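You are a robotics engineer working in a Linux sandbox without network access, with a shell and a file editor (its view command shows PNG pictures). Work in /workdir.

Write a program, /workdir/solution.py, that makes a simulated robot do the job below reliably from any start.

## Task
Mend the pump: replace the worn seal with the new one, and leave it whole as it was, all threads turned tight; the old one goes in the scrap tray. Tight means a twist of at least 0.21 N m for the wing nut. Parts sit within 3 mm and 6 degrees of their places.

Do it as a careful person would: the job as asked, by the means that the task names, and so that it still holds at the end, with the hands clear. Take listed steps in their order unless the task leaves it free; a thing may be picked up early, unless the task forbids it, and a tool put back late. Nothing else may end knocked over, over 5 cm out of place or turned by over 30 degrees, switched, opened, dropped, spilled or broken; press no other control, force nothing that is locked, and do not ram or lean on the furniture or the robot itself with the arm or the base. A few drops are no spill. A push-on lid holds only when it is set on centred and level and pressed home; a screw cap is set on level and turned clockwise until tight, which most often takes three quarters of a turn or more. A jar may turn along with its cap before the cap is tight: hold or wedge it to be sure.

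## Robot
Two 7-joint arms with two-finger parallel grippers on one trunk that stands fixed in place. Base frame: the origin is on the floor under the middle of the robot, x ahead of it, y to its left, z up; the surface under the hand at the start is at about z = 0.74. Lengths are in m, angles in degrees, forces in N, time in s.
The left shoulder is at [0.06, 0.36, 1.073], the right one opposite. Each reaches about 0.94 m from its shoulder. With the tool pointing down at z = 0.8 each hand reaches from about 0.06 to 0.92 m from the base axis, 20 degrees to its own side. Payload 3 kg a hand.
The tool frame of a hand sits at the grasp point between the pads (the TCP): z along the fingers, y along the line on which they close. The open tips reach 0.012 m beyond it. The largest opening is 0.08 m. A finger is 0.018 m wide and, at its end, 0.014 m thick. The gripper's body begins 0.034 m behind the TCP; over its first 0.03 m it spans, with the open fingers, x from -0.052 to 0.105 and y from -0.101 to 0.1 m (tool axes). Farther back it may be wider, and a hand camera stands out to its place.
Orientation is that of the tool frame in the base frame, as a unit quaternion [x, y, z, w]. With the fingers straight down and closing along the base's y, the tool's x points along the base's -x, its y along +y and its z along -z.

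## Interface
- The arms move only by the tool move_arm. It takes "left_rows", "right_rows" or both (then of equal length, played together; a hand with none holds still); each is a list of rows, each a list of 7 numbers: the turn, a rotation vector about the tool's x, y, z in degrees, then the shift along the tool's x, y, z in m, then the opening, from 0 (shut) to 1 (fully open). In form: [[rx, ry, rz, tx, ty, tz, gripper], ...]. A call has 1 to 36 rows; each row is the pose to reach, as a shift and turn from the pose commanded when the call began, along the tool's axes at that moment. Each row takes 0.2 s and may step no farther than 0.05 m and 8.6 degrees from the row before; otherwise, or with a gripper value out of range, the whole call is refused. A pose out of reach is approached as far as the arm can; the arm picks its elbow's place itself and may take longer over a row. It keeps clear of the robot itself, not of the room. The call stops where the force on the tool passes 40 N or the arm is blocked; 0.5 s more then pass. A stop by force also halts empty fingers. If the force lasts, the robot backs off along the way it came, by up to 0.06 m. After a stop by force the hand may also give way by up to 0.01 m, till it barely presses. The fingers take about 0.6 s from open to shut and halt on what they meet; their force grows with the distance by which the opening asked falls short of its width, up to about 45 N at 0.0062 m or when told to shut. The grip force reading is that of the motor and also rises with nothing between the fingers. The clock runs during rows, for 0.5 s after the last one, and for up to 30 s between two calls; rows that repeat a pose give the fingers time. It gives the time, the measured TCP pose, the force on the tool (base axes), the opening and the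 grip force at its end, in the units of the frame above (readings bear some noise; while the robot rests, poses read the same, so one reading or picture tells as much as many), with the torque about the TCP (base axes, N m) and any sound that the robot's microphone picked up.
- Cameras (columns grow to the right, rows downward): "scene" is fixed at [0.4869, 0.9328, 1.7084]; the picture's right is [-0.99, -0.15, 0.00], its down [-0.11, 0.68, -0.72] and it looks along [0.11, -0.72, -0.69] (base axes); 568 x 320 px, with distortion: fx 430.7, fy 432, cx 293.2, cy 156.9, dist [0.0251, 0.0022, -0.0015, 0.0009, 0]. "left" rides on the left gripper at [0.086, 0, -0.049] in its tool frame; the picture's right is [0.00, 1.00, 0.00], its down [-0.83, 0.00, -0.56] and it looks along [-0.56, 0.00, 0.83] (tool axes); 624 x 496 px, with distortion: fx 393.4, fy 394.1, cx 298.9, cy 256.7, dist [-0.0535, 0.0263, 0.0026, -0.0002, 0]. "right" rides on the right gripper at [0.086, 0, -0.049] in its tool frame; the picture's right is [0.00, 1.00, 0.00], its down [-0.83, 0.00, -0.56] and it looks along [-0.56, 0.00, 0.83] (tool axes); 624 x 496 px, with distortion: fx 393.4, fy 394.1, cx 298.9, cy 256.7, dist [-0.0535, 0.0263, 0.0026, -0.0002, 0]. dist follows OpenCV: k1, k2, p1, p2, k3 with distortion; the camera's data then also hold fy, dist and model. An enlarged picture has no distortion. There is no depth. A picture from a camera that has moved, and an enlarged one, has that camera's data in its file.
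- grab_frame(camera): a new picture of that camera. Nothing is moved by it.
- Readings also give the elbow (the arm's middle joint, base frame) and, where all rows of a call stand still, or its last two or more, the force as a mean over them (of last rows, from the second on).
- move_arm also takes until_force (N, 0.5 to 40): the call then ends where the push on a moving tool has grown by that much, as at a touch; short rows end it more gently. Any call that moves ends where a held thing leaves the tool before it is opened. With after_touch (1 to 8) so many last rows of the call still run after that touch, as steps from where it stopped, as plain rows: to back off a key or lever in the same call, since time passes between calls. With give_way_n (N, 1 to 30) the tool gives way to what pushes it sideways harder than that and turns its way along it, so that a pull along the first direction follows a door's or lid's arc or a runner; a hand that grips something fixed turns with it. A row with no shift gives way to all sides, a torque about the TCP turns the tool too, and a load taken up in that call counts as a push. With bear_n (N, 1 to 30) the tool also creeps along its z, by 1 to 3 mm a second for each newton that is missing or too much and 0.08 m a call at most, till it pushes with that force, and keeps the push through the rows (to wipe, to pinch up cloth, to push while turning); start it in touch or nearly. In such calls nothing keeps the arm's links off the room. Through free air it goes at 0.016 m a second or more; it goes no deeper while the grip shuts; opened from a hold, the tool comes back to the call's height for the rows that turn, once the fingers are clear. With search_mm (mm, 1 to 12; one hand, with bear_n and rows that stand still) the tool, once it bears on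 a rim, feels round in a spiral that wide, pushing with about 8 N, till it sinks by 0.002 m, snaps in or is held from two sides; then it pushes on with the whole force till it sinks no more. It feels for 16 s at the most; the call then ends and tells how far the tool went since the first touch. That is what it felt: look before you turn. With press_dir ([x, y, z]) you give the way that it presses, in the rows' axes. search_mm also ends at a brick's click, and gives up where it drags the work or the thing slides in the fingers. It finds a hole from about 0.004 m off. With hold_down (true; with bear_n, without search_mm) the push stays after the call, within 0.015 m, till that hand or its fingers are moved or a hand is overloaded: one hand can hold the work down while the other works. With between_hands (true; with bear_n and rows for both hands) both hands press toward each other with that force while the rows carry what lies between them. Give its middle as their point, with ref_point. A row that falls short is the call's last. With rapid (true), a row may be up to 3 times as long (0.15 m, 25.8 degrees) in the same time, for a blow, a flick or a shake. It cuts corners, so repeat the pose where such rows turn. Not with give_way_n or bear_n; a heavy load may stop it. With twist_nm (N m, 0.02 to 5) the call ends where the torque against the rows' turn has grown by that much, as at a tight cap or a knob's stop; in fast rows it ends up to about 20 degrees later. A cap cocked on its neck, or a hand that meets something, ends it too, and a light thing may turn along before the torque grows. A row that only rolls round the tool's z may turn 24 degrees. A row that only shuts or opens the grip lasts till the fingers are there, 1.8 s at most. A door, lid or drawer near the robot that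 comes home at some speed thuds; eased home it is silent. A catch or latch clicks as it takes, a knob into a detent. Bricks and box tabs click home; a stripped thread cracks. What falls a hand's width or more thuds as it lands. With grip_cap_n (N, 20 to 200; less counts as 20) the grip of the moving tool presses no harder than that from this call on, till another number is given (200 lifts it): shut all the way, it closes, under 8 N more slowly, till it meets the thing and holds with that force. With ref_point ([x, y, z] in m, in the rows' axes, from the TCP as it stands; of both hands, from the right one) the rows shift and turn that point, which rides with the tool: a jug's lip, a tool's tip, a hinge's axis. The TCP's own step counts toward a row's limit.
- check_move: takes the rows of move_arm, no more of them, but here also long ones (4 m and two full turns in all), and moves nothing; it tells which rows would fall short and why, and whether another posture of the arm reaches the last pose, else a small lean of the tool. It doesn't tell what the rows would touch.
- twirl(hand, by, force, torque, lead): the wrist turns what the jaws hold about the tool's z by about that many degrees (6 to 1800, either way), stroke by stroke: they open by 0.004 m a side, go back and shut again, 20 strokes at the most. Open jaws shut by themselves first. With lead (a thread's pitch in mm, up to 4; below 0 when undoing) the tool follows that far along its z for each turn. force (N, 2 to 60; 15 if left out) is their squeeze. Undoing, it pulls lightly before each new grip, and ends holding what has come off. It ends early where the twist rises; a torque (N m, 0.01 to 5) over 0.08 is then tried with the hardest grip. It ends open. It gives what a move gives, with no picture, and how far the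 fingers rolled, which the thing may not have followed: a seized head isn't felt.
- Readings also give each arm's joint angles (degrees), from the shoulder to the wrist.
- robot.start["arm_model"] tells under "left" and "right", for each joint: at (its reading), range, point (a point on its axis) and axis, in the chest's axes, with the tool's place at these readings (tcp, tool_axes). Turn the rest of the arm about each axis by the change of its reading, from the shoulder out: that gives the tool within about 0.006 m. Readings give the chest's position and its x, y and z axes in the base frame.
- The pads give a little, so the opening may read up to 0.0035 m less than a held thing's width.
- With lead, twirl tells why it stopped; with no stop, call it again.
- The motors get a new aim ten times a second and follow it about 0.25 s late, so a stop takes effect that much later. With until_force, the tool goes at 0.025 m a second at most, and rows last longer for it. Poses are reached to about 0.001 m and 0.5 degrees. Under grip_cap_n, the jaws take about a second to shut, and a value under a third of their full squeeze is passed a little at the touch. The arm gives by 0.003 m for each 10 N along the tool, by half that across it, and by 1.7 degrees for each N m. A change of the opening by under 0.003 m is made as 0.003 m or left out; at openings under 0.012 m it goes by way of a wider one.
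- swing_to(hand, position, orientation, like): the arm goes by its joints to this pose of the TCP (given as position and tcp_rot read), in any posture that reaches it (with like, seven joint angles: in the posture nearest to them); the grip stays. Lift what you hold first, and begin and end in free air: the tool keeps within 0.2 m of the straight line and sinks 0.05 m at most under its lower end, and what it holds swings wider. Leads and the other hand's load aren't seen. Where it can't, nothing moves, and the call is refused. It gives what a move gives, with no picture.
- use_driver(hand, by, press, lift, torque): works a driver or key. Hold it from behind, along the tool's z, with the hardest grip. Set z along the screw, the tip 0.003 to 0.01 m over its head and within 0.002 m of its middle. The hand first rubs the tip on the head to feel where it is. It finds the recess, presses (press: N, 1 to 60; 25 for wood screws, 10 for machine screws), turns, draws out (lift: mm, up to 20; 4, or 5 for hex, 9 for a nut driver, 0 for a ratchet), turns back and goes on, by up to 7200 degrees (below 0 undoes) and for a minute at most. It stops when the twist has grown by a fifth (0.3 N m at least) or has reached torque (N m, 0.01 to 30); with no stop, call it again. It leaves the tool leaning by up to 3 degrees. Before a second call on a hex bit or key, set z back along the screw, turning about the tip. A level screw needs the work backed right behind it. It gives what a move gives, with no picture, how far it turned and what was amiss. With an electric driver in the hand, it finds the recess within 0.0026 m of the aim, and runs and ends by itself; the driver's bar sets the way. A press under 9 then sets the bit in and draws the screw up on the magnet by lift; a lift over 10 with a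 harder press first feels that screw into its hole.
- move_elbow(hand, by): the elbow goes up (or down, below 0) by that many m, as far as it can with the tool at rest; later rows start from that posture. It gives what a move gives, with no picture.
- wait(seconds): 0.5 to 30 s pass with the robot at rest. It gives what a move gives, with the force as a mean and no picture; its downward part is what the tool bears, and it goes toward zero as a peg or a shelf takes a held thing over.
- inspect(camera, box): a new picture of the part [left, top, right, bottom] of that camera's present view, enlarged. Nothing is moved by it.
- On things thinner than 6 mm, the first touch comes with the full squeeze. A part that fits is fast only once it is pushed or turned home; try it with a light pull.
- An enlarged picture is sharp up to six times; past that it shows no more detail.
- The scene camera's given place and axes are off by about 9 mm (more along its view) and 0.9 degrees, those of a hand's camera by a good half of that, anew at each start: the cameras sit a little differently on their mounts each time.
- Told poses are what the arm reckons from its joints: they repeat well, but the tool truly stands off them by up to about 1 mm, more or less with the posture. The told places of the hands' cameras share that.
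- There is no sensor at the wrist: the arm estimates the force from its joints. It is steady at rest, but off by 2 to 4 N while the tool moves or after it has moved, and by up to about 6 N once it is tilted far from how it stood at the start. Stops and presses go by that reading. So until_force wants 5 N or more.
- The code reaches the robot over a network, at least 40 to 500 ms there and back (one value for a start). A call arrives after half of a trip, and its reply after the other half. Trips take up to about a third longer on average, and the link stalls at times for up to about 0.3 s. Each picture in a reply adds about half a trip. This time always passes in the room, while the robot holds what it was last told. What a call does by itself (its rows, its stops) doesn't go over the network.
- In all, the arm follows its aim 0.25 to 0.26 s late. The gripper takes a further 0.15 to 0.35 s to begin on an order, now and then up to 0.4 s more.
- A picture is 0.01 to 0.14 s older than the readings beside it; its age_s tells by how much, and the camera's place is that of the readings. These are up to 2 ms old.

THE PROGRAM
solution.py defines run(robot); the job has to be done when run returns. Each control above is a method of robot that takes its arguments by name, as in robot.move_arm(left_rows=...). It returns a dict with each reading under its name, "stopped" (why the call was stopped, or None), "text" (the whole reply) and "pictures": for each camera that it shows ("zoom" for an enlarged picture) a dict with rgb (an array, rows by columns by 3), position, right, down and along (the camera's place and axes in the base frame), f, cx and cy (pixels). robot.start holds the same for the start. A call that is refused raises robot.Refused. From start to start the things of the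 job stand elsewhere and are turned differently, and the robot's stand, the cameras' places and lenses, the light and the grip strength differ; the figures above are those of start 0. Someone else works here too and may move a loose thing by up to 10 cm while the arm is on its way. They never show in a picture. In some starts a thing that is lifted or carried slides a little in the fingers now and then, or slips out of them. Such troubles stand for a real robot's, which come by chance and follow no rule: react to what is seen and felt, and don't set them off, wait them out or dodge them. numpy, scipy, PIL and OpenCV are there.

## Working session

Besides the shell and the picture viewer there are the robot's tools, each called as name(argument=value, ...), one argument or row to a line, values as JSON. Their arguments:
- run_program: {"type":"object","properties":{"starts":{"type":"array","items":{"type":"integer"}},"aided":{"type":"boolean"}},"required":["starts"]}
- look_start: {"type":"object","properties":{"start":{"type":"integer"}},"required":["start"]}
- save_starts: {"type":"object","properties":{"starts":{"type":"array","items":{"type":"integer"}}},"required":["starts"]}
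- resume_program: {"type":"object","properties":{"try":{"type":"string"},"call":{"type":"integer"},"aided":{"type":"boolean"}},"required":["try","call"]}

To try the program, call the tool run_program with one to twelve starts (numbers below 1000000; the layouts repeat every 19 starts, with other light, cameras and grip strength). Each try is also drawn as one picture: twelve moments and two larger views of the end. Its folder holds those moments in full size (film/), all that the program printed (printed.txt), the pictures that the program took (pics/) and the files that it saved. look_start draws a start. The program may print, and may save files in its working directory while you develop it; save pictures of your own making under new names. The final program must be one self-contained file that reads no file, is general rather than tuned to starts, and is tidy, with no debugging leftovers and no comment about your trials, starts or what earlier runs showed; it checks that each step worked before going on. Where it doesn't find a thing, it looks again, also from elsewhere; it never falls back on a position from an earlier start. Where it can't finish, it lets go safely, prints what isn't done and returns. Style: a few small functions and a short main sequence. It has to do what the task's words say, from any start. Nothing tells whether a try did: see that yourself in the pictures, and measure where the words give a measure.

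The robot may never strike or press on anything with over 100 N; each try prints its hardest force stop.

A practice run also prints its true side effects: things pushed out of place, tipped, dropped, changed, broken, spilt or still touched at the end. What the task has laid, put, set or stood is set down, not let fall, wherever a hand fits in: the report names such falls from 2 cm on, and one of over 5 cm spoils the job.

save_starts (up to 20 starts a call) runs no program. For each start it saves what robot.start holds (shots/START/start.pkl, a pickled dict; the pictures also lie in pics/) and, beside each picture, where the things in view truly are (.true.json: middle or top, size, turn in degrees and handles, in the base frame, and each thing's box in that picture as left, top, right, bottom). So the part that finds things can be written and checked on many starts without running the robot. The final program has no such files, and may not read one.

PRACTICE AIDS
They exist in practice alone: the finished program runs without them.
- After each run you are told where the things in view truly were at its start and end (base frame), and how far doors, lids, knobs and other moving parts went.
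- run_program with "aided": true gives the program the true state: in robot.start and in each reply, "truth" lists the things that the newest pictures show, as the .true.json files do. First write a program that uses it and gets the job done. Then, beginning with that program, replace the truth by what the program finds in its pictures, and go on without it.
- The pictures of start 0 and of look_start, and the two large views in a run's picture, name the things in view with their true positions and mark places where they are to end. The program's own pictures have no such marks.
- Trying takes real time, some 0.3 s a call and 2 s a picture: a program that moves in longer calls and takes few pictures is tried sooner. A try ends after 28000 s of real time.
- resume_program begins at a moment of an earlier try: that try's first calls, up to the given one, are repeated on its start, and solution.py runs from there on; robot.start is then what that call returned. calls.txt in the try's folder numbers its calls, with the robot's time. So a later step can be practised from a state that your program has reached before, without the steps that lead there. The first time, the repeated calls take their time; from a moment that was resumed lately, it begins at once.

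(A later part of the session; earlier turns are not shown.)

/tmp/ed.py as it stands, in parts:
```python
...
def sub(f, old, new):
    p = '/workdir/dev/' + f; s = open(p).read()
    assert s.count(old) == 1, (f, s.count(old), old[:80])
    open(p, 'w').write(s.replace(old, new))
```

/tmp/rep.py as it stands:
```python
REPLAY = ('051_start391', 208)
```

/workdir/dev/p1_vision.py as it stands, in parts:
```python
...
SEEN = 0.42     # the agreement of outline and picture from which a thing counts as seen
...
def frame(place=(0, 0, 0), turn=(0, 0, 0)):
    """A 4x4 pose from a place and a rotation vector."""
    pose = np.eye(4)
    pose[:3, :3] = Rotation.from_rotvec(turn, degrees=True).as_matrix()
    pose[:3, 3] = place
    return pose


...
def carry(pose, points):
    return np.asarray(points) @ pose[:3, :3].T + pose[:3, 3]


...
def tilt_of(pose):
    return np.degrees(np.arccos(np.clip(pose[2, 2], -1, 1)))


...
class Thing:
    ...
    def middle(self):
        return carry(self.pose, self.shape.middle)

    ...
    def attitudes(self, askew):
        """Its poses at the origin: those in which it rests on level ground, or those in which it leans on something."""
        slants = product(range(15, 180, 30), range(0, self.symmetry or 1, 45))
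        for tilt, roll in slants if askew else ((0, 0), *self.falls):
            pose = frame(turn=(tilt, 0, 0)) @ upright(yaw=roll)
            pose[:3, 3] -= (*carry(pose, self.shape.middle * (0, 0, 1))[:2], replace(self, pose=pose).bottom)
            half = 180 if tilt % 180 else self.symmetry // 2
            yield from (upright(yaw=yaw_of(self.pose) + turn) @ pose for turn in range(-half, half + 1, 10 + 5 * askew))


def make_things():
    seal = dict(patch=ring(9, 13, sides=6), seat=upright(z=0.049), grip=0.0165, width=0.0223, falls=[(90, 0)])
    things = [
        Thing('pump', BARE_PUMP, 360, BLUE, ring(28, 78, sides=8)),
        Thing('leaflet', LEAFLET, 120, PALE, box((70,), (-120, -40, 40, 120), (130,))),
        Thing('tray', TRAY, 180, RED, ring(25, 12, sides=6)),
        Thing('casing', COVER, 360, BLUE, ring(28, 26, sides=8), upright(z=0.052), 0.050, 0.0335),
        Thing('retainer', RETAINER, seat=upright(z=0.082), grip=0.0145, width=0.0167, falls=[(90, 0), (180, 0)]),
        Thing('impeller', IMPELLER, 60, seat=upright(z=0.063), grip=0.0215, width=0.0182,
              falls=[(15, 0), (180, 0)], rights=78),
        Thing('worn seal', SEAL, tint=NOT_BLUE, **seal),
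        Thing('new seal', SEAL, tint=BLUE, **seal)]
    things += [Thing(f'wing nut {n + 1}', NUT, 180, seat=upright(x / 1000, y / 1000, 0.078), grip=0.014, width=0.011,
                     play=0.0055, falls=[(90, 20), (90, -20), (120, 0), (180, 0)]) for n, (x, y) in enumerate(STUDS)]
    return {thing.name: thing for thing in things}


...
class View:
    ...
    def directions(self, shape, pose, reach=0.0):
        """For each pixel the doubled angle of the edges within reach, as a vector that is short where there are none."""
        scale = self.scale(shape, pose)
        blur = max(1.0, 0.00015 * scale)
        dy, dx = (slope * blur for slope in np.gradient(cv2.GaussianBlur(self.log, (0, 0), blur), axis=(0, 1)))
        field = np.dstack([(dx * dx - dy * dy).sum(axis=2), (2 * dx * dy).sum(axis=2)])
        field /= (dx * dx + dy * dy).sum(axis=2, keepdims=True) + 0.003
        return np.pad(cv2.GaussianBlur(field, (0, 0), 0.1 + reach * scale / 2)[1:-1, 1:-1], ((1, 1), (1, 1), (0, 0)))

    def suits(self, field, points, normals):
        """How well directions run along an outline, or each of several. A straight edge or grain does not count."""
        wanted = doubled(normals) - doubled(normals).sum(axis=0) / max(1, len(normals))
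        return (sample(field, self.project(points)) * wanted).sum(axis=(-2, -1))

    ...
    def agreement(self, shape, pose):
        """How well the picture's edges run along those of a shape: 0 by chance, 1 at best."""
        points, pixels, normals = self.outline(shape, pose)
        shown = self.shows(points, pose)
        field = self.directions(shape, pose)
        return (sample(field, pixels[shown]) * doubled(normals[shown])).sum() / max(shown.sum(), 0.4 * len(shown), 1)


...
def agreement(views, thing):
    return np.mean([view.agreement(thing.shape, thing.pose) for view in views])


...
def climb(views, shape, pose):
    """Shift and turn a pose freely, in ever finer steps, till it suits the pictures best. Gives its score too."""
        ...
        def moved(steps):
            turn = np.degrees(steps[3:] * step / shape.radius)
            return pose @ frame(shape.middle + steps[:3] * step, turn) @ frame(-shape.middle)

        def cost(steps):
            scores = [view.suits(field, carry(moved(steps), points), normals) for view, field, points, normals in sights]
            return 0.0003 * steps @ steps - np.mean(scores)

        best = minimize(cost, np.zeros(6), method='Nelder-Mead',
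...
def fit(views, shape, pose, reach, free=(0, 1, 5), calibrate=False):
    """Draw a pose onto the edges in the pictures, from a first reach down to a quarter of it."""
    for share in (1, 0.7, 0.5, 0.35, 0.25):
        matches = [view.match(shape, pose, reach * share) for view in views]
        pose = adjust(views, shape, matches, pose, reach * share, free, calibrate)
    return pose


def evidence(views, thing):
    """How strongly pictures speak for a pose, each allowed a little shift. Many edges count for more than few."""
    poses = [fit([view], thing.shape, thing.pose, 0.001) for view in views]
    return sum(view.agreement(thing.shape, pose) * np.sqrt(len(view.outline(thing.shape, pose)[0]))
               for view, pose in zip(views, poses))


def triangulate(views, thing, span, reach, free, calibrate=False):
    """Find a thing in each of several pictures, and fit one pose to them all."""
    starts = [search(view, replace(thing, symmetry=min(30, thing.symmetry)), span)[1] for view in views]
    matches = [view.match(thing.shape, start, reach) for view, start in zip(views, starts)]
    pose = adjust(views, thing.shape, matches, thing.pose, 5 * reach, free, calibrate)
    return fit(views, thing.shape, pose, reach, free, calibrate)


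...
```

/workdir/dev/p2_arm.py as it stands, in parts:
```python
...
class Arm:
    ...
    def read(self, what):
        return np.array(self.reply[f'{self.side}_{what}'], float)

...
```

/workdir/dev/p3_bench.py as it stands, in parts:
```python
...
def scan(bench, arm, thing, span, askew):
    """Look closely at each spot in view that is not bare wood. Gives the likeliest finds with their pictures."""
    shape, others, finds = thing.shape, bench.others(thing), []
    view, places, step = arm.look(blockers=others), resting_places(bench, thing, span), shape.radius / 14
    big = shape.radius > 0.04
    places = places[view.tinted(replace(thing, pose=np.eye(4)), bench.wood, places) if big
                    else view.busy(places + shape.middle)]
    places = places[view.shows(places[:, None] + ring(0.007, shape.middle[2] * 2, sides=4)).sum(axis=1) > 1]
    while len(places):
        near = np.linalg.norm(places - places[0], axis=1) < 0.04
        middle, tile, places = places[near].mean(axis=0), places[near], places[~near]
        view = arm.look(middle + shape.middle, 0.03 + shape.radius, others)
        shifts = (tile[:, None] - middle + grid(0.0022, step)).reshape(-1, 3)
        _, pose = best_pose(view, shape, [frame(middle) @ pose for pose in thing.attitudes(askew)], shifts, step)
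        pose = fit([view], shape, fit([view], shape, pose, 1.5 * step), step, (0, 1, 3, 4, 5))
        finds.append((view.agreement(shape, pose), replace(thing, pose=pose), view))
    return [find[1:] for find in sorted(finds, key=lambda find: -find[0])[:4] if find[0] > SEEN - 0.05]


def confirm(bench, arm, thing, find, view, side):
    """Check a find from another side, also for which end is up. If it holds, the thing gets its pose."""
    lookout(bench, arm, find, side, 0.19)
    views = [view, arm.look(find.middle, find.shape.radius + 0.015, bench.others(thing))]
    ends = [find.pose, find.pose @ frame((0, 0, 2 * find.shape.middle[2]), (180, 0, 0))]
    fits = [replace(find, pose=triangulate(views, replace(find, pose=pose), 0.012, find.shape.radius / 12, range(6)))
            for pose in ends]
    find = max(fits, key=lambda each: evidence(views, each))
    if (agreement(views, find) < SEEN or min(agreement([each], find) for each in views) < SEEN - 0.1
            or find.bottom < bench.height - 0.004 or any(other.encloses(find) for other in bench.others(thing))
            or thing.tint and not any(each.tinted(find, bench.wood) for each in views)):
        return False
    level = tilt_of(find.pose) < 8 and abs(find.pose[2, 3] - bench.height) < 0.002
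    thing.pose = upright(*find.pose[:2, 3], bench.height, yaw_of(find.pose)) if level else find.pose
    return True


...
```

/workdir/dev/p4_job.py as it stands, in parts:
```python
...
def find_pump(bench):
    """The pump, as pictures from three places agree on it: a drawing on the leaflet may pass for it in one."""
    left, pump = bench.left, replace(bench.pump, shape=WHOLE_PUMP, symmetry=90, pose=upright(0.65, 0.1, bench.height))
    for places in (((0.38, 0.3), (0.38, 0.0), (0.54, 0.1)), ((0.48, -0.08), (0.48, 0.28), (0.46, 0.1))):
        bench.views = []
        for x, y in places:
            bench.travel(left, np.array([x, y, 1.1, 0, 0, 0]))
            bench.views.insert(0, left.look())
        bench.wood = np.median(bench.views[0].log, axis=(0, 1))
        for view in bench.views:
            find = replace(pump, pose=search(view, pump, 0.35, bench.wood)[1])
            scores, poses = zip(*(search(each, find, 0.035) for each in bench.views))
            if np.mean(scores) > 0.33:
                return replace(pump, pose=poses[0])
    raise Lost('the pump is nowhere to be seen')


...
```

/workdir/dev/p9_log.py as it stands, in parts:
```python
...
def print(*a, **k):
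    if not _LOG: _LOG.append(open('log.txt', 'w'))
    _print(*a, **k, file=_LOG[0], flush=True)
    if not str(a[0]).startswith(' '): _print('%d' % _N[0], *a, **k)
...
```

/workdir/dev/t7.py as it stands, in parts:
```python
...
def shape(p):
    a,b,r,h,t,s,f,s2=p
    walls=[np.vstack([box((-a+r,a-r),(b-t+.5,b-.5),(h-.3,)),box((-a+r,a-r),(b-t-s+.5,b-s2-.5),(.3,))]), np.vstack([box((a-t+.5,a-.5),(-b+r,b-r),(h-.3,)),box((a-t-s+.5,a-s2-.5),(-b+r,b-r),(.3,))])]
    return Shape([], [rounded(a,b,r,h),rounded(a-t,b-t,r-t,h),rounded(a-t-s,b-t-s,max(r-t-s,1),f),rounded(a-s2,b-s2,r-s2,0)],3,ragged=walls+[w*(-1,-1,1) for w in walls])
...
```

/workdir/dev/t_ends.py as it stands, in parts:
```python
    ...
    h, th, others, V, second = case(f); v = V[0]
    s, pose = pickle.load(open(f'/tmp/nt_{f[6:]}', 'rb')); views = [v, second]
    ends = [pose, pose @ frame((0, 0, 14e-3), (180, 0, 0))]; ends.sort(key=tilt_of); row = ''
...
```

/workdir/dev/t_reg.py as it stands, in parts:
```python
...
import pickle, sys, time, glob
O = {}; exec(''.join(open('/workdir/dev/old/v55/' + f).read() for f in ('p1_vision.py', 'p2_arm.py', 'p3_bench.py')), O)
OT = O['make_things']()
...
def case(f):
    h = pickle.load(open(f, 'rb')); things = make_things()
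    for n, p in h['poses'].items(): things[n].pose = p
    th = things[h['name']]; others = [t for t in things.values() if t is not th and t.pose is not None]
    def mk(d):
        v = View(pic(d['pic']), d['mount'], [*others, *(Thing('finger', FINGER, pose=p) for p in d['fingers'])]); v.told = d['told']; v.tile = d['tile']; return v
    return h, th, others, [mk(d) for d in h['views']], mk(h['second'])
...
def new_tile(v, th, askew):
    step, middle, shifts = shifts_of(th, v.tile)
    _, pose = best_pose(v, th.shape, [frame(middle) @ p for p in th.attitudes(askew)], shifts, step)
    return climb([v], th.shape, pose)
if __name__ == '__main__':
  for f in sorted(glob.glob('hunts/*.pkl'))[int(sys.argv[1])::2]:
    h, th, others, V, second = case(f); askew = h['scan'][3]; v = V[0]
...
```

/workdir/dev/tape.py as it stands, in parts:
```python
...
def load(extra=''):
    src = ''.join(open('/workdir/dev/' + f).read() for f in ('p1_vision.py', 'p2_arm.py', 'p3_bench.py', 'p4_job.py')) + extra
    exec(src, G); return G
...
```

```bash
cd /workdir/dev; cat /tmp/ed.py; python3 - <<'E'
exec(open('/tmp/ed.py').read())
sub('p4_job.py', "np.mean(scores) > 0.33", "np.mean(scores) > 0.27")
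sub('p3_bench.py', """        pose = fit([view], shape, fit([view], shape, pose, 1.5 * step), step, (0, 1, 3, 4, 5))
        finds.append((view.agreement(shape, pose), replace(thing, pose=pose), view))
    return [find[1:] for find in sorted(finds, key=lambda find: -find[0])[:4] if find[0] > SEEN - 0.05]
""", """        score, pose = climb([view], shape, pose)
        finds.append((score, replace(thing, pose=pose), view))
    return [find[1:] for find in sorted(finds, key=lambda find: -find[0])[:4] if find[0] > 0.3]
""")
sub('p3_bench.py', """    fits = [replace(find, pose=triangulate(views, replace(find, pose=pose), 0.012, find.shape.radius / 12, range(6)))
            for pose in ends]
    find = max(fits, key=lambda each: evidence(views, each))
""", """    ends = [triangulate(views, replace(find, pose=pose), 0.012, find.shape.radius / 12, range(6)) for pose in ends]
    find = max((replace(find, pose=climb(views, find.shape, pose)[1]) for pose in ends),
               key=lambda each: evidence(views, each))
""")
sub('p1_vision.py', "poses = [fit([view], thing.shape, thing.pose, 0.001) for view in views]", "poses = [climb([view], thing.shape, thing.pose)[1] for view in views]")
sub('p1_vision.py', '"""For each pixel the doubled angle of the edges within reach, as a vector that is short where there are none."""', '"""For each pixel the doubled angle of the edges within reach: a vector, short where there are none."""')
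sub('p1_vision.py', """            scores = [view.suits(field, carry(moved(steps), points), normals) for view, field, points, normals in sights]
            return 0.0003 * steps @ steps - np.mean(scores)
""", """            return 0.0003 * steps @ steps - np.mean([view.suits(field, carry(moved(steps), points), normals)
                                                     for view, field, points, normals in sights])
""")
sub('p1_vision.py', "slants = product(range(15, 180, 30), range(0, self.symmetry or 1, 45))", "slants = product(range(15, 180, 15), range(0, self.symmetry or 1, 60))")
E
cat > t_reg3.py <<'E'
from t_reg import *
for f in sorted(glob.glob('hunts/*.pkl'))[int(sys.argv[1])::2]:
    h, th, others, V, second = case(f); askew = h['scan'][3]; v = V[0]
    if not len(v.tile) or askew and th.name == 'impeller': continue
    cache = f'/tmp/nt_{f[6:]}'
    try: s, pose = pickle.load(open(cache, 'rb'))
    except OSError: s, pose = new_tile(v, th, askew); pickle.dump((s, pose), open(cache, 'wb'))
    views = [v, second]; find = replace(th, pose=pose); shape = th.shape; t0 = time.time()
    ends = [find.pose, find.pose @ frame((0, 0, 2 * find.shape.middle[2]), (180, 0, 0))]
    A = [triangulate(views, replace(find, pose=p), 0.012, shape.radius / 12, range(6)) for p in ends]
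    B = [climb(views, shape, p) for p in A]
    ev = lambda p: evidence(views, replace(th, pose=p))
    def d(p): return '%.2f %.2f d %4.1f t %3.0f z %5.1f' % (*(w.agreement(shape, p) for w in views), 1000 * np.linalg.norm(carry(p, shape.middle) - h['middle']), tilt_of(p), 1000 * (replace(th, pose=p).bottom - 0.74))
    eb = [ev(p) for _, p in B]
    print('%-10s found t %3d true %-6s %-18s s %.2f | %s m %.2f other t %3.0f  %.0fs' % (h['name'].rstrip(' 123'), h['tilt'], h['true'].split('tilt')[-1][:6], f[6:-4], s, d(B[np.argmax(eb)][1]), min(eb) / max(eb), tilt_of(B[np.argmin(eb)][1]), time.time() - t0), flush=True)
E
export OMP_NUM_THREADS=1 OPENBLAS_NUM_THREADS=1; (timeout 570 python3 t_reg3.py 0 > /tmp/f0.txt 2>&1 &  timeout 570 python3 t_reg3.py 1 > /tmp/f1.txt 2>&1; wait); cat /tmp/f0.txt /tmp/f1.txt | sort
```

```text
import sys
def sub(f, old, new):
    p = '/workdir/dev/' + f; s = open(p).read()
    assert s.count(old) == 1, (f, s.count(old), old[:80])
    open(p, 'w').write(s.replace(old, new))
casing     found t   0 true  0     042_start406_241   s 0.57 | 0.66 0.72 d  0.6 t   0 z  -2.0 m 0.68 other t 179  8s
casing     found t   0 true  0     048_start433_704   s 0.59 | 0.73 0.75 d  1.1 t   0 z   1.9 m 0.72 other t 179  7s
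casing     found t   0 true  0     048_start434_420   s 0.58 | 0.72 0.74 d  0.8 t   0 z  -0.7 m 0.72 other t 179  4s
casing     found t   0 true  0     048_start435_478   s 0.65 | 0.78 0.80 d  0.7 t   0 z   0.4 m 0.70 other t 179  5s
casing     found t   0 true  0     048_start436_187   s 0.57 | 0.70 0.75 d  0.5 t   0 z  -0.2 m 0.69 other t 179  5s
casing     found t   0 true  0     048_start439_160   s 0.58 | 0.73 0.71 d  0.5 t   0 z  -0.1 m 0.13 other t 156  4s
casing     found t   0 true  0     049_start436_174   s 0.55 | 0.69 0.71 d  0.8 t   0 z  -0.6 m 0.46 other t 172  6s
casing     found t   0 true  0     049_start439_149   s 0.57 | 0.72 0.75 d  0.7 t   0 z  -0.6 m 0.70 other t 179  7s
casing     found t   0 true  0     049_start442_549   s 0.62 | 0.77 0.76 d  0.4 t   0 z   0.1 m 0.67 other t 179  5s
casing     found t   0 true  0     049_start443_138   s 0.48 | 0.58 0.67 d  0.3 t   0 z  50.9 m 0.65 other t 179  7s
casing     found t   0 true  0     050_start436_181   s 0.57 | 0.72 0.73 d  0.4 t   0 z  -0.3 m 0.67 other t 179  5s
casing     found t   0 true  0     050_start441_333   s 0.54 | 0.67 0.74 d  0.2 t   0 z  -0.1 m 0.41 other t 178  6s
casing     found t   0 true  0     050_start449_170   s 0.57 | 0.69 0.75 d  0.3 t   0 z  -1.0 m 0.68 other t 179  5s
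casing     found t   0 true  0     055_start459_242   s 0.56 | 0.70 0.76 d  0.6 t   0 z  -0.6 m 0.67 other t 179  7s
casing     found t   8 true  8     050_start448_309   s 0.52 | 0.72 0.65 d  0.6 t   8 z  66.9 m 0.23 other t 159  6s
impeller   found t   0 true        049_start442_457   s 0.51 | 0.57 0.55 d  0.3 t   1 z  -0.1 m 0.81 other t 179  7s
impeller   found t   0 true  0     048_start436_487   s 0.50 | 0.59 0.63 d  0.7 t   1 z  -0.1 m 0.80 other t 178  5s
impeller   found t   0 true  0     048_start439_214   s 0.51 | 0.61 0.67 d  0.5 t   1 z  -0.1 m 0.85 other t 179  6s
impeller   found t   0 true  0     048_start439_248   s 0.52 | 0.60 0.64 d  0.7 t   1 z  -0.9 m 0.86 other t 179  4s
impeller   found t   0 true  0     049_start439_200   s 0.50 | 0.58 0.64 d  0.7 t   1 z  -0.8 m 0.85 other t 179  6s
impeller   found t   0 true  0     049_start443_254   s 0.49 | 0.53 0.61 d  1.2 t   1 z  -0.1 m 0.79 other t 179  7s
impeller   found t   0 true  0     050_start441_477   s 0.48 | 0.56 0.62 d  0.5 t   1 z  -0.1 m 0.77 other t 178  6s
impeller   found t   0 true  0     050_start445_767   s 0.52 | 0.61 0.69 d  0.7 t   2 z  -1.1 m 0.84 other t 178  5s
impeller   found t   0 true  0     050_start447_313   s 0.51 | 0.53 0.60 d  0.4 t   1 z  -0.6 m 0.82 other t 178  6s
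impeller   found t   0 true  0     050_start448_663   s 0.49 | 0.57 0.64 d  0.6 t   1 z  -0.8 m 0.73 other t 133  5s
impeller   found t   0 true  0     055_start453_235   s 0.53 | 0.59 0.65 d  1.1 t   1 z  -0.4 m 0.82 other t 179  5s
impeller   found t   0 true  0     055_start460_219   s 0.53 | 0.55 0.57 d  0.6 t   0 z  -0.4 m 0.84 other t 179  5s
impeller   found t   1 true  1     050_start436_251   s 0.48 | 0.61 0.62 d  0.5 t   1 z  88.5 m 0.86 other t 179  5s
impeller   found t   8 true  8     048_start437_230   s 0.52 | 0.59 0.54 d  0.3 t   8 z   0.2 m 0.84 other t 172  5s
impeller   found t   8 true  8     048_start438_226   s 0.49 | 0.55 0.61 d  0.3 t   7 z  -0.1 m 0.82 other t 174  6s
impeller   found t   9 true  8     049_start412_369   s 0.49 | 0.55 0.60 d  0.9 t   8 z   0.7 m 0.85 other t 171  6s
impeller   found t 180 true  180   048_start436_264   s 0.37 | 0.59 0.65 d  0.8 t 179 z   0.4 m 0.88 other t   2  6s
new seal   found t   0 true        049_start442_399   s 0.87 | 0.74 0.82 d  0.7 t 179 z   0.4 m 0.92 other t  13  5s
new seal   found t   0 true        050_start436_383   s 0.79 | 0.68 0.80 d  0.9 t 179 z   0.3 m 0.79 other t   2  3s
new seal   found t   0 true  0     048_start432_270   s 0.88 | 0.89 0.88 d  0.5 t   0 z  -0.2 m 0.86 other t 180  6s
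new seal   found t   0 true  0     048_start433_310   s 0.86 | 0.86 0.89 d  0.7 t   1 z   0.5 m 0.72 other t 179  6s
new seal   found t   0 true  0     048_start433_619   s 0.86 | 0.86 0.90 d  0.3 t   1 z   0.7 m 0.78 other t 173  6s
new seal   found t   0 true  0     048_start435_383   s 0.87 | 0.87 0.85 d  0.7 t   0 z   3.3 m 0.91 other t 174  5s
new seal   found t   0 true  0     048_start436_423   s 0.85 | 0.81 0.86 d  0.6 t   1 z  -0.3 m 0.87 other t 178  5s
new seal   found t   0 true  0     048_start440_319   s 0.86 | 0.87 0.85 d  0.3 t   0 z  -0.4 m 0.88 other t 179  5s
new seal   found t   0 true  0     048_start440_360   s 0.85 | 0.87 0.86 d  0.7 t   0 z  -0.7 m 0.88 other t 180  5s
new seal   found t   0 true  0     049_start443_414   s 0.84 | 0.53 0.87 d  0.3 t   1 z  -1.0 m 0.79 other t 166  5s
new seal   found t   0 true  0     050_start436_313   s 0.86 | 0.78 0.85 d  1.3 t   1 z  -0.8 m 0.87 other t 174  4s
new seal   found t   0 true  0     050_start447_248   s 0.85 | 0.85 0.90 d  0.4 t   1 z  -0.5 m 0.65 other t 164  4s
new seal   found t   0 true  180   050_start445_677   s 0.83 | 0.77 0.77 d  0.4 t 180 z   0.3 m 0.66 other t  29  6s
new seal   found t   0 true  180   050_start445_735   s 0.87 | 0.73 0.77 d  0.4 t 179 z  -0.2 m 0.82 other t   1  5s
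new seal   found t   1 true  0     050_start448_543   s 0.35 | 0.34 0.15 d 60.8 t 172 z   1.3 m 0.96 other t  13  4s
new seal   found t   1 true  0     050_start448_585   s 0.85 | 0.87 0.88 d  0.6 t   0 z   5.2 m 0.82 other t 170  5s
new seal   found t  89 true  90    048_start435_313   s 0.70 | 0.69 0.69 d  0.6 t  89 z   1.2 m 0.98 other t  90  3s
new seal   found t  89 true  90    048_start435_359   s 0.72 | 0.75 0.67 d  0.5 t  89 z   1.9 m 0.84 other t  89  4s
new seal   found t  90 true  90    048_start433_595   s 0.62 | 0.81 0.80 d  0.2 t  90 z   0.2 m 0.68 other t  88  4s
new seal   found t  90 true  90    048_start436_402   s 0.72 | 0.77 0.78 d  0.5 t  90 z  -0.9 m 0.78 other t  88  4s
new seal   found t  91 true  90    048_start412_1257  s 0.54 | 0.80 0.77 d  0.3 t  92 z   0.7 m 0.68 other t  87  7s
new seal   found t  91 true  90    048_start412_1329  s 0.47 | 0.62 0.69 d  0.5 t  90 z  -1.2 m 0.78 other t  87  9s
new seal   found t  91 true  90    048_start436_379   s 0.48 | 0.68 0.79 d  0.6 t  91 z  -0.8 m 0.71 other t  88  5s
new seal   found t  91 true  90    049_start443_381   s 0.66 | 0.73 0.45 d  0.4 t  91 z   1.6 m 0.77 other t  88  6s
new seal   found t 179 true        048_start435_336   s 0.88 | 0.78 0.84 d  0.5 t 179 z   2.1 m 0.95 other t   1  4s
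new seal   found t 179 true        049_start443_354   s 0.87 | 0.69 0.81 d  0.3 t 180 z  -0.0 m 0.85 other t   2  5s
new seal   found t 179 true  180   050_start436_359   s 0.86 | 0.78 0.82 d  0.6 t 179 z   0.3 m 0.86 other t   1  3s
new seal   found t 180 true  180   048_start436_344   s 0.87 | 0.79 0.80 d  0.6 t 179 z   0.2 m 0.88 other t   1  4s
new seal   found t 180 true  180   049_start443_321   s 0.86 | 0.78 0.85 d  0.4 t 179 z   0.7 m 0.82 other t   1  5s
retainer   found t   0 true  0     049_start442_502   s 0.75 | 0.75 0.80 d  1.4 t   1 z   0.7 m 0.80 other t 179  5s
retainer   found t   0 true  0     049_start443_221   s 0.65 | 0.54 0.68 d  0.8 t   1 z  -0.0 m 0.83 other t 180  6s
retainer   found t   0 true  0     049_start444_147   s 0.73 | 0.61 0.76 d  0.7 t   1 z   1.1 m 0.80 other t 179  5s
retainer   found t   0 true  0     050_start436_1541  s 0.69 | 0.71 0.79 d  0.7 t   1 z  -0.2 m 0.81 other t 179  4s
retainer   found t   0 true  0     050_start445_1068  s 0.74 | 0.77 0.83 d  1.1 t   1 z   0.4 m 0.78 other t 179  4s
retainer   found t   0 true  0     050_start445_1094  s 0.74 | 0.77 0.83 d  0.6 t   1 z  -0.2 m 0.78 other t 179  4s
retainer   found t   0 true  0     050_start445_1128  s 0.77 | 0.81 0.80 d  0.6 t   1 z  -0.0 m 0.80 other t 179  4s
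retainer   found t   0 true  0     050_start445_211   s 0.74 | 0.78 0.83 d  1.4 t   1 z   0.7 m 0.78 other t 179  5s
retainer   found t   0 true  0     050_start447_349   s 0.72 | 0.52 0.78 d  0.6 t   2 z   0.0 m 0.81 other t 179  4s
retainer   found t   0 true  0     050_start447_390   s 0.72 | 0.60 0.78 d  0.7 t   2 z  -0.3 m 0.81 other t 179  4s
retainer   found t   0 true  0     050_start448_705   s 0.73 | 0.65 0.78 d  0.3 t   0 z  -0.8 m 0.80 other t 179  5s
retainer   found t   0 true  0     050_start449_353   s 0.67 | 0.65 0.79 d  1.7 t   1 z  -0.2 m 0.84 other t 179  5s
retainer   found t   0 true  0     050_start449_450   s 0.73 | 0.76 0.77 d  1.2 t   0 z  -0.5 m 0.81 other t 179  4s
retainer   found t   1 true  0     049_start437_174   s 0.80 | 0.63 0.76 d  0.7 t   1 z  83.0 m 0.75 other t 179  5s
retainer   found t   1 true  0     049_start443_191   s 0.66 | 0.65 0.73 d  0.3 t   1 z  83.1 m 0.74 other t 179  5s
retainer   found t   1 true  0     050_start436_451   s 0.66 | 0.69 0.76 d  0.4 t   1 z   5.5 m 0.83 other t 179  3s
retainer   found t  85 true  86    050_start445_1048  s 0.64 | 0.72 0.67 d  0.8 t  87 z  -0.9 m 0.80 other t  93  4s
retainer   found t  85 true  86    050_start447_161   s 0.65 | 0.68 0.55 d  0.8 t  85 z  -0.3 m 0.81 other t  97  5s
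retainer   found t  86 true  86    050_start449_416   s 0.65 | 0.62 0.66 d  0.1 t  85 z  -0.5 m 0.68 other t  96  4s
retainer   found t  88 true  86    050_start436_1488  s 0.67 | 0.68 0.68 d  0.8 t  88 z  -1.1 m 0.82 other t 101  4s
retainer   found t  89 true  90    050_start447_187   s 0.39 | 0.29 0.64 d  2.6 t  94 z   0.1 m 0.67 other t  92  5s
retainer   found t  90 true  90    050_start436_1516  s 0.62 | 0.64 0.62 d  0.7 t  90 z   0.2 m 0.76 other t  93  5s
retainer   found t  90 true  90    050_start437_201   s 0.66 | 0.75 0.70 d  0.9 t  90 z  -0.8 m 0.71 other t  93  2s
retainer   found t  92 true  90    050_start437_175   s 0.62 | 0.55 0.69 d  0.3 t  91 z  -0.0 m 0.82 other t  92  2s
retainer   found t 177 true        050_start448_367   s 0.71 | 0.68 0.74 d  1.0 t 179 z  -1.5 m 0.85 other t   1  4s
retainer   found t 179 true        050_start436_1430  s 0.68 | 0.70 0.77 d  0.4 t 180 z   0.1 m 0.85 other t   1  5s
retainer   found t 179 true  180   050_start436_1388  s 0.66 | 0.68 0.77 d  0.5 t 180 z  -0.2 m 0.86 other t   1  4s
retainer   found t 179 true  180   050_start436_1455  s 0.68 | 0.71 0.77 d  0.6 t 179 z  -0.2 m 0.85 other t   1  3s
retainer   found t 179 true  180   050_start448_391   s 0.72 | 0.69 0.74 d  0.8 t 179 z  -0.3 m 0.84 other t   0  5s
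retainer   found t 179 true  180   050_start449_391   s 0.66 | 0.69 0.79 d  0.8 t 180 z  -0.1 m 0.83 other t   1  4s
retainer   found t 180 true        050_start436_1361  s 0.68 | 0.69 0.77 d  0.6 t 180 z   0.2 m 0.85 other t   1  5s
retainer   found t 180 true  180   050_start436_1404  s 0.66 | 0.67 0.76 d  0.4 t 180 z  -0.3 m 0.86 other t   1  4s
wing nut   found t   0 true  0     050_start436_1730  s 0.59 | 0.65 0.70 d  0.6 t   1 z  -0.1 m 0.49 other t 177  4s
wing nut   found t   0 true  0     050_start436_1768  s 0.60 | 0.63 0.68 d  0.7 t   1 z  -0.1 m 0.48 other t 177  5s
wing nut   found t   0 true  0     050_start436_1798  s 0.41 | 0.52 0.70 d  0.5 t   0 z   0.0 m 0.56 other t 177  5s
wing nut   found t   0 true  0     050_start437_72    s 0.54 | 0.56 0.74 d  0.6 t   1 z  -0.7 m 0.44 other t 169  3s
wing nut   found t   0 true  0     050_start441_116   s 0.54 | 0.59 0.72 d  0.5 t   0 z   0.9 m 0.47 other t 179  4s
wing nut   found t   0 true  0     050_start441_164   s 0.56 | 0.61 0.71 d  0.5 t   1 z  -0.0 m 0.50 other t 179  3s
wing nut   found t   0 true  0     050_start441_277   s 0.63 | 0.67 0.60 d  0.9 t   1 z   0.0 m 0.58 other t 178  4s
wing nut   found t   0 true  0     050_start445_167   s 0.67 | 0.68 0.61 d  0.6 t   1 z  -0.1 m 0.60 other t 179  5s
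wing nut   found t   0 true  0     050_start445_1753  s 0.70 | 0.75 0.66 d  0.4 t   1 z  -0.5 m 0.51 other t 179  4s
wing nut   found t   0 true  0     050_start446_141   s 0.45 | 0.54 0.69 d  1.0 t   0 z   0.3 m 0.70 other t 174  5s
wing nut   found t   0 true  0     050_start446_70    s 0.37 | 0.34 0.41 d  8.0 t 176 z  -9.3 m 0.72 other t   7  6s
wing nut   found t   0 true  0     050_start448_167   s 0.64 | 0.66 0.63 d  1.2 t   0 z   0.5 m 0.58 other t 176  5s
wing nut   found t   0 true  0     050_start448_89    s 0.62 | 0.67 0.65 d  0.7 t   0 z  83.9 m 0.45 other t 178  4s
wing nut   found t   0 true  0     050_start449_113   s 0.55 | 0.57 0.67 d  0.4 t   0 z   5.4 m 0.46 other t 176  5s
wing nut   found t   0 true  0     050_start449_530   s 0.60 | 0.69 0.75 d  1.4 t   0 z  -0.1 m 0.50 other t 179  7s
wing nut   found t   1 true  0     050_start445_80    s 0.51 | 0.54 0.70 d  0.7 t   0 z   6.0 m 0.40 other t 172  5s
wing nut   found t  85 true  90    048_start438_101   s 0.54 | 0.52 0.61 d  0.1 t  90 z  -0.6 m 0.31 other t  98  5s
wing nut   found t  89 true  90    049_start412_605   s 0.56 | 0.61 0.65 d  0.8 t  90 z   0.1 m 0.38 other t  96  6s
wing nut   found t  89 true  90    049_start442_693   s 0.58 | 0.60 0.67 d  0.5 t  90 z  -0.5 m 0.34 other t 102  6s
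wing nut   found t  89 true  90    050_start441_249   s 0.56 | 0.53 0.57 d  0.1 t  88 z   0.0 m 0.29 other t  98  5s
wing nut   found t  90 true  90    048_start432_495   s 0.56 | 0.60 0.66 d  0.4 t  90 z  -0.5 m 0.33 other t  81  4s
wing nut   found t  90 true  90    049_start442_758   s 0.55 | 0.58 0.64 d  0.4 t  90 z  -0.7 m 0.25 other t  86  8s
wing nut   found t  91 true  90    048_start438_80    s 0.55 | 0.60 0.61 d  0.6 t  91 z  -1.1 m 0.23 other t  80  5s
wing nut   found t  91 true  90    050_start448_137   s 0.57 | 0.53 0.57 d  0.4 t  90 z  -0.4 m 0.28 other t 100  5s
wing nut   found t 117 true  119   049_start442_670   s 0.51 | 0.52 0.58 d  0.6 t 120 z  -0.7 m 0.30 other t  49  7s
wing nut   found t 118 true  119   049_start412_183   s 0.45 | 0.43 0.64 d  0.4 t 119 z  -0.4 m 0.34 other t  65  5s
wing nut   found t 120 true  119   048_start434_124   s 0.50 | 0.52 0.60 d  0.7 t 120 z  -0.4 m 0.31 other t  64  6s
wing nut   found t 121 true  119   048_start434_96    s 0.41 | 0.46 0.61 d  0.6 t 121 z  -0.5 m 0.41 other t  46  5s
wing nut   found t 121 true  119   049_start412_159   s 0.69 | 0.70 0.59 d  0.4 t 118 z  -0.2 m 0.30 other t  63  5s
wing nut   found t 121 true  119   049_start412_581   s 0.53 | 0.51 0.59 d  0.7 t 121 z   0.4 m 0.30 other t  60  6s
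wing nut   found t 122 true  119   049_start442_736   s 0.61 | 0.62 0.47 d  0.5 t 122 z  -0.3 m 0.39 other t  59  5s
wing nut   found t 123 true  119   049_start442_714   s 0.55 | 0.44 0.53 d  0.2 t 122 z  -1.0 m 0.30 other t  51  6s
wing nut   found t 162 true  160   050_start445_1723  s 0.56 | 0.61 0.56 d  0.4 t 161 z  -0.3 m 0.53 other t  15  6s
worn seal  found t   0 true        048_start438_277   s 0.67 | 0.68 0.72 d  0.4 t   1 z  -1.2 m 0.94 other t 179  5s
worn seal  found t   0 true        048_start439_308   s 0.61 | 0.62 0.58 d  1.2 t   1 z  -1.1 m 0.93 other t 180  5s
worn seal  found t   0 true        049_start439_243   s 0.60 | 0.61 0.67 d  1.0 t   1 z  -0.9 m 0.89 other t 179  6s
worn seal  found t   0 true  0     049_start412_426   s 0.60 | 0.62 0.65 d  0.4 t   0 z   0.2 m 0.76 other t 174  6s
worn seal  found t   0 true  0     049_start442_326   s 0.62 | 0.69 0.71 d  0.5 t   0 z  48.4 m 0.73 other t 153  5s
worn seal  found t   0 true  0     049_start444_216   s 0.62 | 0.61 0.71 d  0.5 t   1 z   0.7 m 0.77 other t 179  6s
worn seal  found t   0 true  0     050_start445_442   s 0.13 | 0.08 0.07 d 24.7 t   5 z  -2.6 m 0.67 other t 165  4s
worn seal  found t   0 true  0     050_start449_223   s 0.55 | 0.59 0.73 d  0.6 t   1 z  -1.0 m 0.80 other t 179  5s
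worn seal  found t   0 true  180   048_start437_553   s 0.66 | 0.56 0.70 d  1.1 t   1 z  -1.2 m 0.82 other t 179  4s
worn seal  found t   0 true  180   048_start438_314   s 0.65 | 0.63 0.54 d  0.7 t   1 z  -0.9 m 0.97 other t 180  5s
worn seal  found t   0 true  180   048_start440_282   s 0.58 | 0.56 0.69 d  1.3 t   1 z  -1.3 m 0.95 other t 180  4s
worn seal  found t   0 true  180   049_start444_294   s 0.59 | 0.62 0.67 d  1.0 t   0 z   1.9 m 0.99 other t 179  5s
worn seal  found t   1 true  0     048_start440_240   s 0.59 | 0.64 0.69 d  0.4 t   1 z   4.7 m 0.89 other t 179  4s
worn seal  found t   1 true  0     049_start442_358   s 0.73 | 0.75 0.76 d  0.3 t   1 z   4.1 m 0.86 other t 180  6s
worn seal  found t   1 true  0     050_start441_417   s 0.65 | 0.68 0.73 d  0.4 t   1 z   3.7 m 0.80 other t 179  4s
worn seal  found t   1 true  0     050_start449_266   s 0.59 | 0.69 0.69 d  0.6 t   1 z   5.4 m 0.80 other t 179  4s
worn seal  found t 178 true  180   049_start444_244   s 0.63 | 0.51 0.71 d  2.5 t   1 z   1.4 m 0.97 other t 179  5s
worn seal  found t 179 true  180   049_start444_269   s 0.59 | 0.62 0.67 d  1.1 t   0 z   1.9 m 0.99 other t 179  4s
worn seal  found t 180 true  180   048_start437_320   s 0.63 | 0.61 0.70 d  1.3 t   1 z  -1.4 m 0.85 other t 179  6s
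worn seal  found t 180 true  180   048_start437_417   s 0.64 | 0.60 0.69 d  1.0 t   1 z  -1.2 m 0.84 other t 179  5s
```

```bash
cd /workdir/dev; cat resume.sh; cat p[1-4]*.py | awk 'length>120'; grep -n "" /workdir/runs/055_start456/log.txt | sed -n '140,200p' | cut -c1-220; tail -5 /workdir/runs/055_start456/log.txt | cut -c1-250
```

```text
#!/bin/bash
# resume.sh RUN CALL: build a solution that replays the tape up to CALL and then goes on live
cd /workdir/dev; echo "REPLAY = ('$1', $2)" > /tmp/rep.py; ./build.sh p9_log.py /tmp/rep.py
140:    142 spot retainer span 0.008 agree 0.75 [0.4942 0.0604 0.7397] yaw 0.1 tilt 0 moved [-1.3  0.8  0. ] TRUE [0.494, 0.06, 0.747] yaw -89.0 tilt 0
141:  143 447s l travel<take n9 [0.6746 0.1601 0.8743] [ -0.1   0.  -19.9] F [-0.1, 0.2, 0.1] Tz 0.17 gap 0.0276  
142:    144 spot impeller span 0.008 agree 0.55 [0.675  0.16   0.8027] yaw 0.2 tilt 0 moved [0.1 0.2 0. ] TRUE [0.675, 0.16, 0.812] yaw -90.0 tilt 0
143:  145 449s l settle<take n2 [0.6744 0.16   0.8463] [ -0.1   0.  -19.9] F [0.4, -0.7, 0.0] Tz -0.01 gap 0.0276  
144:  146 swing err [-0.5  0.1  0.2] 
145:  147 452s l lower<take n9 [0.675  0.1604 0.8246] [ -0.1   0.  -19.9] F [-0.1, -0.9, 1.5] Tz 0.12 gap 0.0276  
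146:  148 453s l grip<take n2 [0.675  0.16   0.8238] [ -0.1   0.  -19.9] F [0.2, -1.0, 1.8] Tz 0.15 gap 0.0182  
147:  149 456s l lift<prise_off n7 [0.6753 0.16   0.8453] [ -0.1   0.  -19.9] F [-0.8, -1.1, -1.0] Tz -0.16 gap 0.0182  
148:  150 459s l prise_off<remove n13 [0.675  0.1605 0.8449] [  0.    0.2 -19.8] F [0.8, -1.1, 0.6] Tz 0.09 gap 0.0182  
149:  151 461s l lift<prise_off n6 [0.6749 0.1598 0.864 ] [  0.    0.2 -19.8] F [2.3, 0.3, -2.0] Tz -0.02 gap 0.0182  
150:    152 spot worn seal span 0.004 agree 0.63 [0.6749 0.1592 0.7887] yaw 0.0 tilt 0 moved [ 0.  -0.6  0. ] TRUE [0.675, 0.159, 0.796] yaw -93.0 tilt 0
151:  153 463s l travel<set_down n17 [0.6112 0.1026 0.8589] [  0.1   0.1 -19.8] F [1.9, -0.1, 1.0] Tz 0.06 gap 0.0  stopped in row 5 (left hand): the held thing left the tool; the commanded pose is now the measured one
152:  154 465s l grip<let_go n2 [0.6111 0.1022 0.8589] [  0.1   0.1 -19.8] F [2.5, 0.4, 1.0] Tz 0.14 gap 0.029  
153:  155 466s l let_go<travel n3 [0.6109 0.1022 0.9085] [  0.1   0.1 -19.8] F [0.2, -0.9, 0.8] Tz -0.05 gap 0.029  
154:Trying again: the impeller left the fingers
155:  155 hunt impeller from [0.6112 0.1026 0.8374] yaw 0.2 tilt 0
156:  156 468s l travel<lookout n6 [0.5362 0.1028 0.9893] [ 0.2  0.1 -0.1] F [0.9, -0.3, 2.0] Tz -0.01 gap 0.08  
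157:    188 scan impeller span 0.12  tiles 31:
158:  189 497s l travel<lookout n16 [0.6115 0.1772 0.9895] [  0.1   0.2 -89.8] F [0.5, -1.4, 0.3] Tz 0.01 gap 0.08  
159:    225 scan impeller span 0.12  tiles 35:
160:  226 532s l travel<lookout n27 [0.5921 0.0297 0.9895] [ 0.   0.2 75. ] F [0.0, 0.1, 0.0] Tz 0.04 gap 0.08  
161:    257 scan impeller span 0.12  tiles 30:
162:  258 569s l travel<lookout n36 [0.681  0.0978 0.9899] [   0.4   -0.2 -166.2] F [-0.3, 0.3, -1.2] Tz -0.02 gap 0.08  
163:  259 570s l travel<lookout n4 [0.6863 0.1022 0.9896] [   0.2    0.3 -179.8] F [0.3, -1.8, 0.1] Tz 0.09 gap 0.08  
164:    293 scan impeller span 0.12  tiles 33:
165:  294 604s l travel<lookout n29 [0.5364 0.1021 0.99  ] [0. 0. 0.] F [0.4, 0.5, 0.3] Tz 0.0 gap 0.08  
166:    358 scan impeller span 0.30  tiles 63:
167:  359 657s l travel<lookout n16 [0.6113 0.1772 0.9899] [ -0.    0.2 -89.8] F [-1.3, -0.5, 1.0] Tz 0.07 gap 0.08  
168:    424 scan impeller span 0.30  tiles 64:
169:  425 716s l travel<lookout n27 [0.592  0.0299 0.9896] [ 0.   0.3 75. ] F [0.2, 0.9, 2.0] Tz -0.03 gap 0.08  
170:    499 scan impeller span 0.30  tiles 73:
171:  500 780s l travel<lookout n36 [0.6811 0.0989 0.9898] [   0.3    0.  -166.2] F [-0.4, -1.0, 1.7] Tz 0.09 gap 0.08  
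172:  501 782s l travel<lookout n4 [0.6867 0.1024 0.9897] [   0.3   -0.1 -180. ] F [0.5, -1.6, 2.2] Tz 0.14 gap 0.08  
173:    565 scan impeller span 0.30  tiles 63: 0.44 [0.3121 0.282  0.7472] yaw -89.7 tilt 30; 0.42 [ 0.3118 -0.1039  0.7472] yaw -77.4 tilt 29;
174:  566 832s l travel<travel n29 [0.3599 0.4199 1.0804] [ 0.   0.  -0.2] F [1.1, -0.7, 0.3] Tz -0.02 gap 0.08  
175:  567 834s l settle<travel n2 [0.36   0.4198 1.0804] [ 0.   0.  -0.3] F [1.1, -0.8, 0.2] Tz -0.02 gap 0.08  
176:  568 swing err [ 0.2 -0.4 -0.4] 
177:  569 839s l travel<lookout n16 [0.3414 0.3868 1.0258] [  0.1   0.1 -90. ] F [0.5, -1.3, 2.3] Tz 0.14 gap 0.08  
178:    570 confirm impeller [0.3033 0.2856 0.7416] yaw -89.2 tilt 33 [ 0.3 -0. ] 
179:    570 confirm impeller [0.2957 0.2737 0.7578] yaw -86.8 tilt 150 [0.52 0.02] 
180:  571 844s l travel<lookout n16 [0.3317 0.3803 1.0359] [ 0.1  0.1 -0.1] F [-0.4, 1.1, -1.2] Tz 0.09 gap 0.08  
181:    572 confirm impeller [0.3242 0.2772 0.7543] yaw -83.7 tilt 30 [0.45 0.  ] 
182:    572 confirm impeller [0.2925 0.2758 0.756 ] yaw -96.6 tilt 150 [0.51 0.  ] 
183:  573 849s l travel<lookout n16 [ 0.3075 -0.0587  0.9296] [ -0.2  -0.  -89.8] F [0.6, 1.1, 3.4] Tz 0.05 gap 0.08  
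184:    574 confirm impeller [ 0.3065 -0.1062  0.7441] yaw -87.1 tilt 33 [0.37 0.01] 
185:    574 confirm impeller [ 0.3037 -0.092   0.7631] yaw -70.6 tilt 150 [0.54 0.01] 
186:  575 854s l travel<lookout n16 [ 0.2626 -0.1039  0.9301] [ 0.1 -0.1  0. ] F [-0.2, 1.3, 0.9] Tz -0.05 gap 0.08  
187:    576 confirm impeller [ 0.3103 -0.1043  0.7464] yaw -76.2 tilt 33 [0.38 0.02] 
188:    576 confirm impeller [ 0.3059 -0.0916  0.7644] yaw -71.6 tilt 150 [0.54 0.01] 
189:  577 859s l travel<lookout n12 [0.5362 0.1026 0.9896] [ 0.1 -0.1 -0.1] F [0.5, 0.5, 1.1] Tz -0.02 gap 0.08  
190:    624 scan impeller span 0.15 askew tiles 46: 0.65 [0.7516 0.0109 0.7838] yaw -88.8 tilt 139; 0.55 [0.759  0.1677 0.816 ] yaw -110.1 tilt 140; 0.54 [0.7309 0.111  0.7695] yaw -122.2 tilt 135; 0.54 [ 0.7571 -0.0208 
191:  625 983s l travel<lookout n14 [ 0.7346 -0.0329  0.9298] [ 0.2 -0.1 75. ] F [0.4, 0.5, 0.6] Tz 0.03 gap 0.08  
192:    626 confirm impeller [ 0.7404 -0.0017  0.7941] yaw -105.3 tilt 139 [0.62 0.08] 
193:    626 confirm impeller [0.7363 0.004  0.7787] yaw -100.2 tilt 46 [0.19 0.05] 
194:  627 990s l travel<lookout n27 [0.7461 0.0553 0.93  ] [  0.2  -0.  -90.1] F [-0.8, -1.6, 0.5] Tz 0.0 gap 0.08  
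195:    628 confirm impeller [0.7506 0.0193 0.7843] yaw -92.0 tilt 139 [0.63 0.13] 
196:    628 confirm impeller [0.7414 0.0173 0.7765] yaw -66.6 tilt 41 [0.66 0.06] 
197:  629 998s l travel<lookout n27 [0.7422 0.1253 0.9295] [-0.1 -0.1 74.8] F [0.5, -1.4, 0.2] Tz 0.07 gap 0.08  
198:    630 confirm impeller [0.7754 0.1787 0.807 ] yaw -125.2 tilt 140 [0.44 0.05] 
199:    630 confirm impeller [0.732  0.1492 0.8204] yaw -132.7 tilt 39 [0.42 0.  ] 
200:  631 1006s l travel<lookout n27 [0.7535 0.2141 0.9295] [  0.2   0.1 -90.1] F [0.5, -0.3, 1.5] Tz -0.01 gap 0.08  
  1120 1833s l travel<lookout n10 [0.6999 0.4849 0.9899] [ -0.1   0.1 -90. ] F [0.0, -1.1, 0.6] Tz 0.0 gap 0.08  
    1132 scan impeller span 0.16  tiles 11:
Stopped because the impeller is nowhere to be seen. Not done: remove impeller; scrap worn seal; slide_on new seal; slide_on impeller; press_on retainer; slide_on casing; screw_on wing nut 3; screw_on wing nut 2; screw_on wing nut 1
  1133 1847s l travel<withdraw n16 [0.3597 0.4199 1.08  ] [-0.2 -0.1  0. ] F [-0.3, -0.5, 0.4] Tz 0.03 gap 0.08  
  1134 1848s r travel<withdraw n4 [ 0.3596 -0.4195  1.0793] [-0.3  0.3  0.3] F [1.9, 0.3, 0.2] Tz 0.03 gap 0.08  
```

```bash
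cd /workdir/dev; mkdir -p old/v56; cp p[1-4]*.py old/v56/; ./resume.sh 055_start456 155
```

```text
1452 ../solution.py
```

resume_program(
  try="055_start456",
  call=155,
  aided=true,
)

```text
start 456: the program ran to its end; ended at 8018 s after 4481 calls; force stops 0; side effects: none; picture: runs/056_start456/film.png
truly, at the start (base frame, m): new seal middle [0.571, -0.064, 0.747], turned 117.0 degrees; three eared casing middle [0.676, 0.16, 0.823], turned -90.0 degrees; wing nut middle [0.726, 0.16, 0.826], turned -90.0 degrees; wing nut middle [0.653, 0.206, 0.826], turned -90.0 degrees; wing nut middle [0.653, 0.114, 0.826], turned -90.0 degrees; scrap top [0.723, 0.007, 0.744], turned -88.0 degrees; scrap tray middle [0.723, 0.007, 0.751], turned -88.0 degrees
truly, at the end (base frame, m): three eared casing middle [0.676, 0.16, 0.823], turned -90.0 degrees; wing nut middle [0.726, 0.16, 0.826], turned -36.0 degrees; wing nut middle [0.653, 0.206, 0.826], turned 42.0 degrees; wing nut middle [0.653, 0.114, 0.826], turned 24.0 degrees; worn seal middle [0.721, 0.009, 0.751], turned -88.0 degrees; scrap top [0.723, 0.007, 0.744], turned -88.0 degrees
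155 Trying again: the impeller left the fingers
690 found impeller [621. 142. 776.] tilt 67 in 535 calls TRUE [0.621, 0.142, 0.775] yaw -72.0 tilt 66
698 Trying again: the fingers missed the impeller
1170 found impeller [622. 142. 775.] tilt 67 in 472 calls TRUE [0.621, 0.142, 0.775] yaw -72.0 tilt 66
1178 Trying again: the fingers missed the impeller
1708 found impeller [621. 142. 776.] tilt 67 in 530 calls TRUE [0.621, 0.142, 0.775] yaw -72.0 tilt 66
1716 Trying again: the fingers missed the impeller
2240 found impeller [621. 142. 776.] tilt 67 in 524 calls TRUE [0.621, 0.142, 0.775] yaw -72.0 tilt 66
2248 Trying again: the fingers missed the impeller
2779 found impeller [622. 142. 776.] tilt 67 in 531 calls TRUE [0.621, 0.142, 0.775] yaw -72.0 tilt 66
2787 Trying again: the fingers missed the impeller
3249 found impeller [622. 142. 775.] tilt 67 in 462 calls TRUE [0.621, 0.142, 0.775] yaw -72.0 tilt 66
3258 Trying again: the fingers missed the impeller
3771 found impeller [621. 142. 775.] tilt 66 in 513 calls TRUE [0.621, 0.142, 0.775] yaw -72.0 tilt 66
3779 Trying again: the fingers missed the impeller
4301 found impeller [621. 142. 776.] tilt 67 in 522 calls TRUE [0.621, 0.142, 0.775] yaw -72.0 tilt 66
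4327 found impeller [511. -19. 749.] tilt 178 in 15 calls TRUE [0.511, -0.019, 0.749] yaw -104.0 tilt 180
4358 Trying again: the impeller is not where it was
4371 found impeller [466.   9. 749.] tilt 179 in 13 calls 
4379 Trying again: the left hand did not get to its aim: stopped in row 12 (left hand): the held thing left the tool; the commanded pose is now the measured one
4382 Trying again: the impeller left the fingers
4392 found impeller [494.  57. 749.] tilt 179 in 10 calls 
4402 Trying again: the impeller left the fingers
4413 found impeller [516. -78. 748.] tilt 0 in 11 calls TRUE [0.516, -0.079, 0.749] yaw -115.0 tilt 0
4431 Trying again: the retainer is not where it was
4442 found retainer [504. 106. 746.] tilt 0 in 11 calls TRUE [0.504, 0.106, 0.747] yaw -127.0 tilt 0
4634 The pump is mended and the worn seal is in the tray.
```

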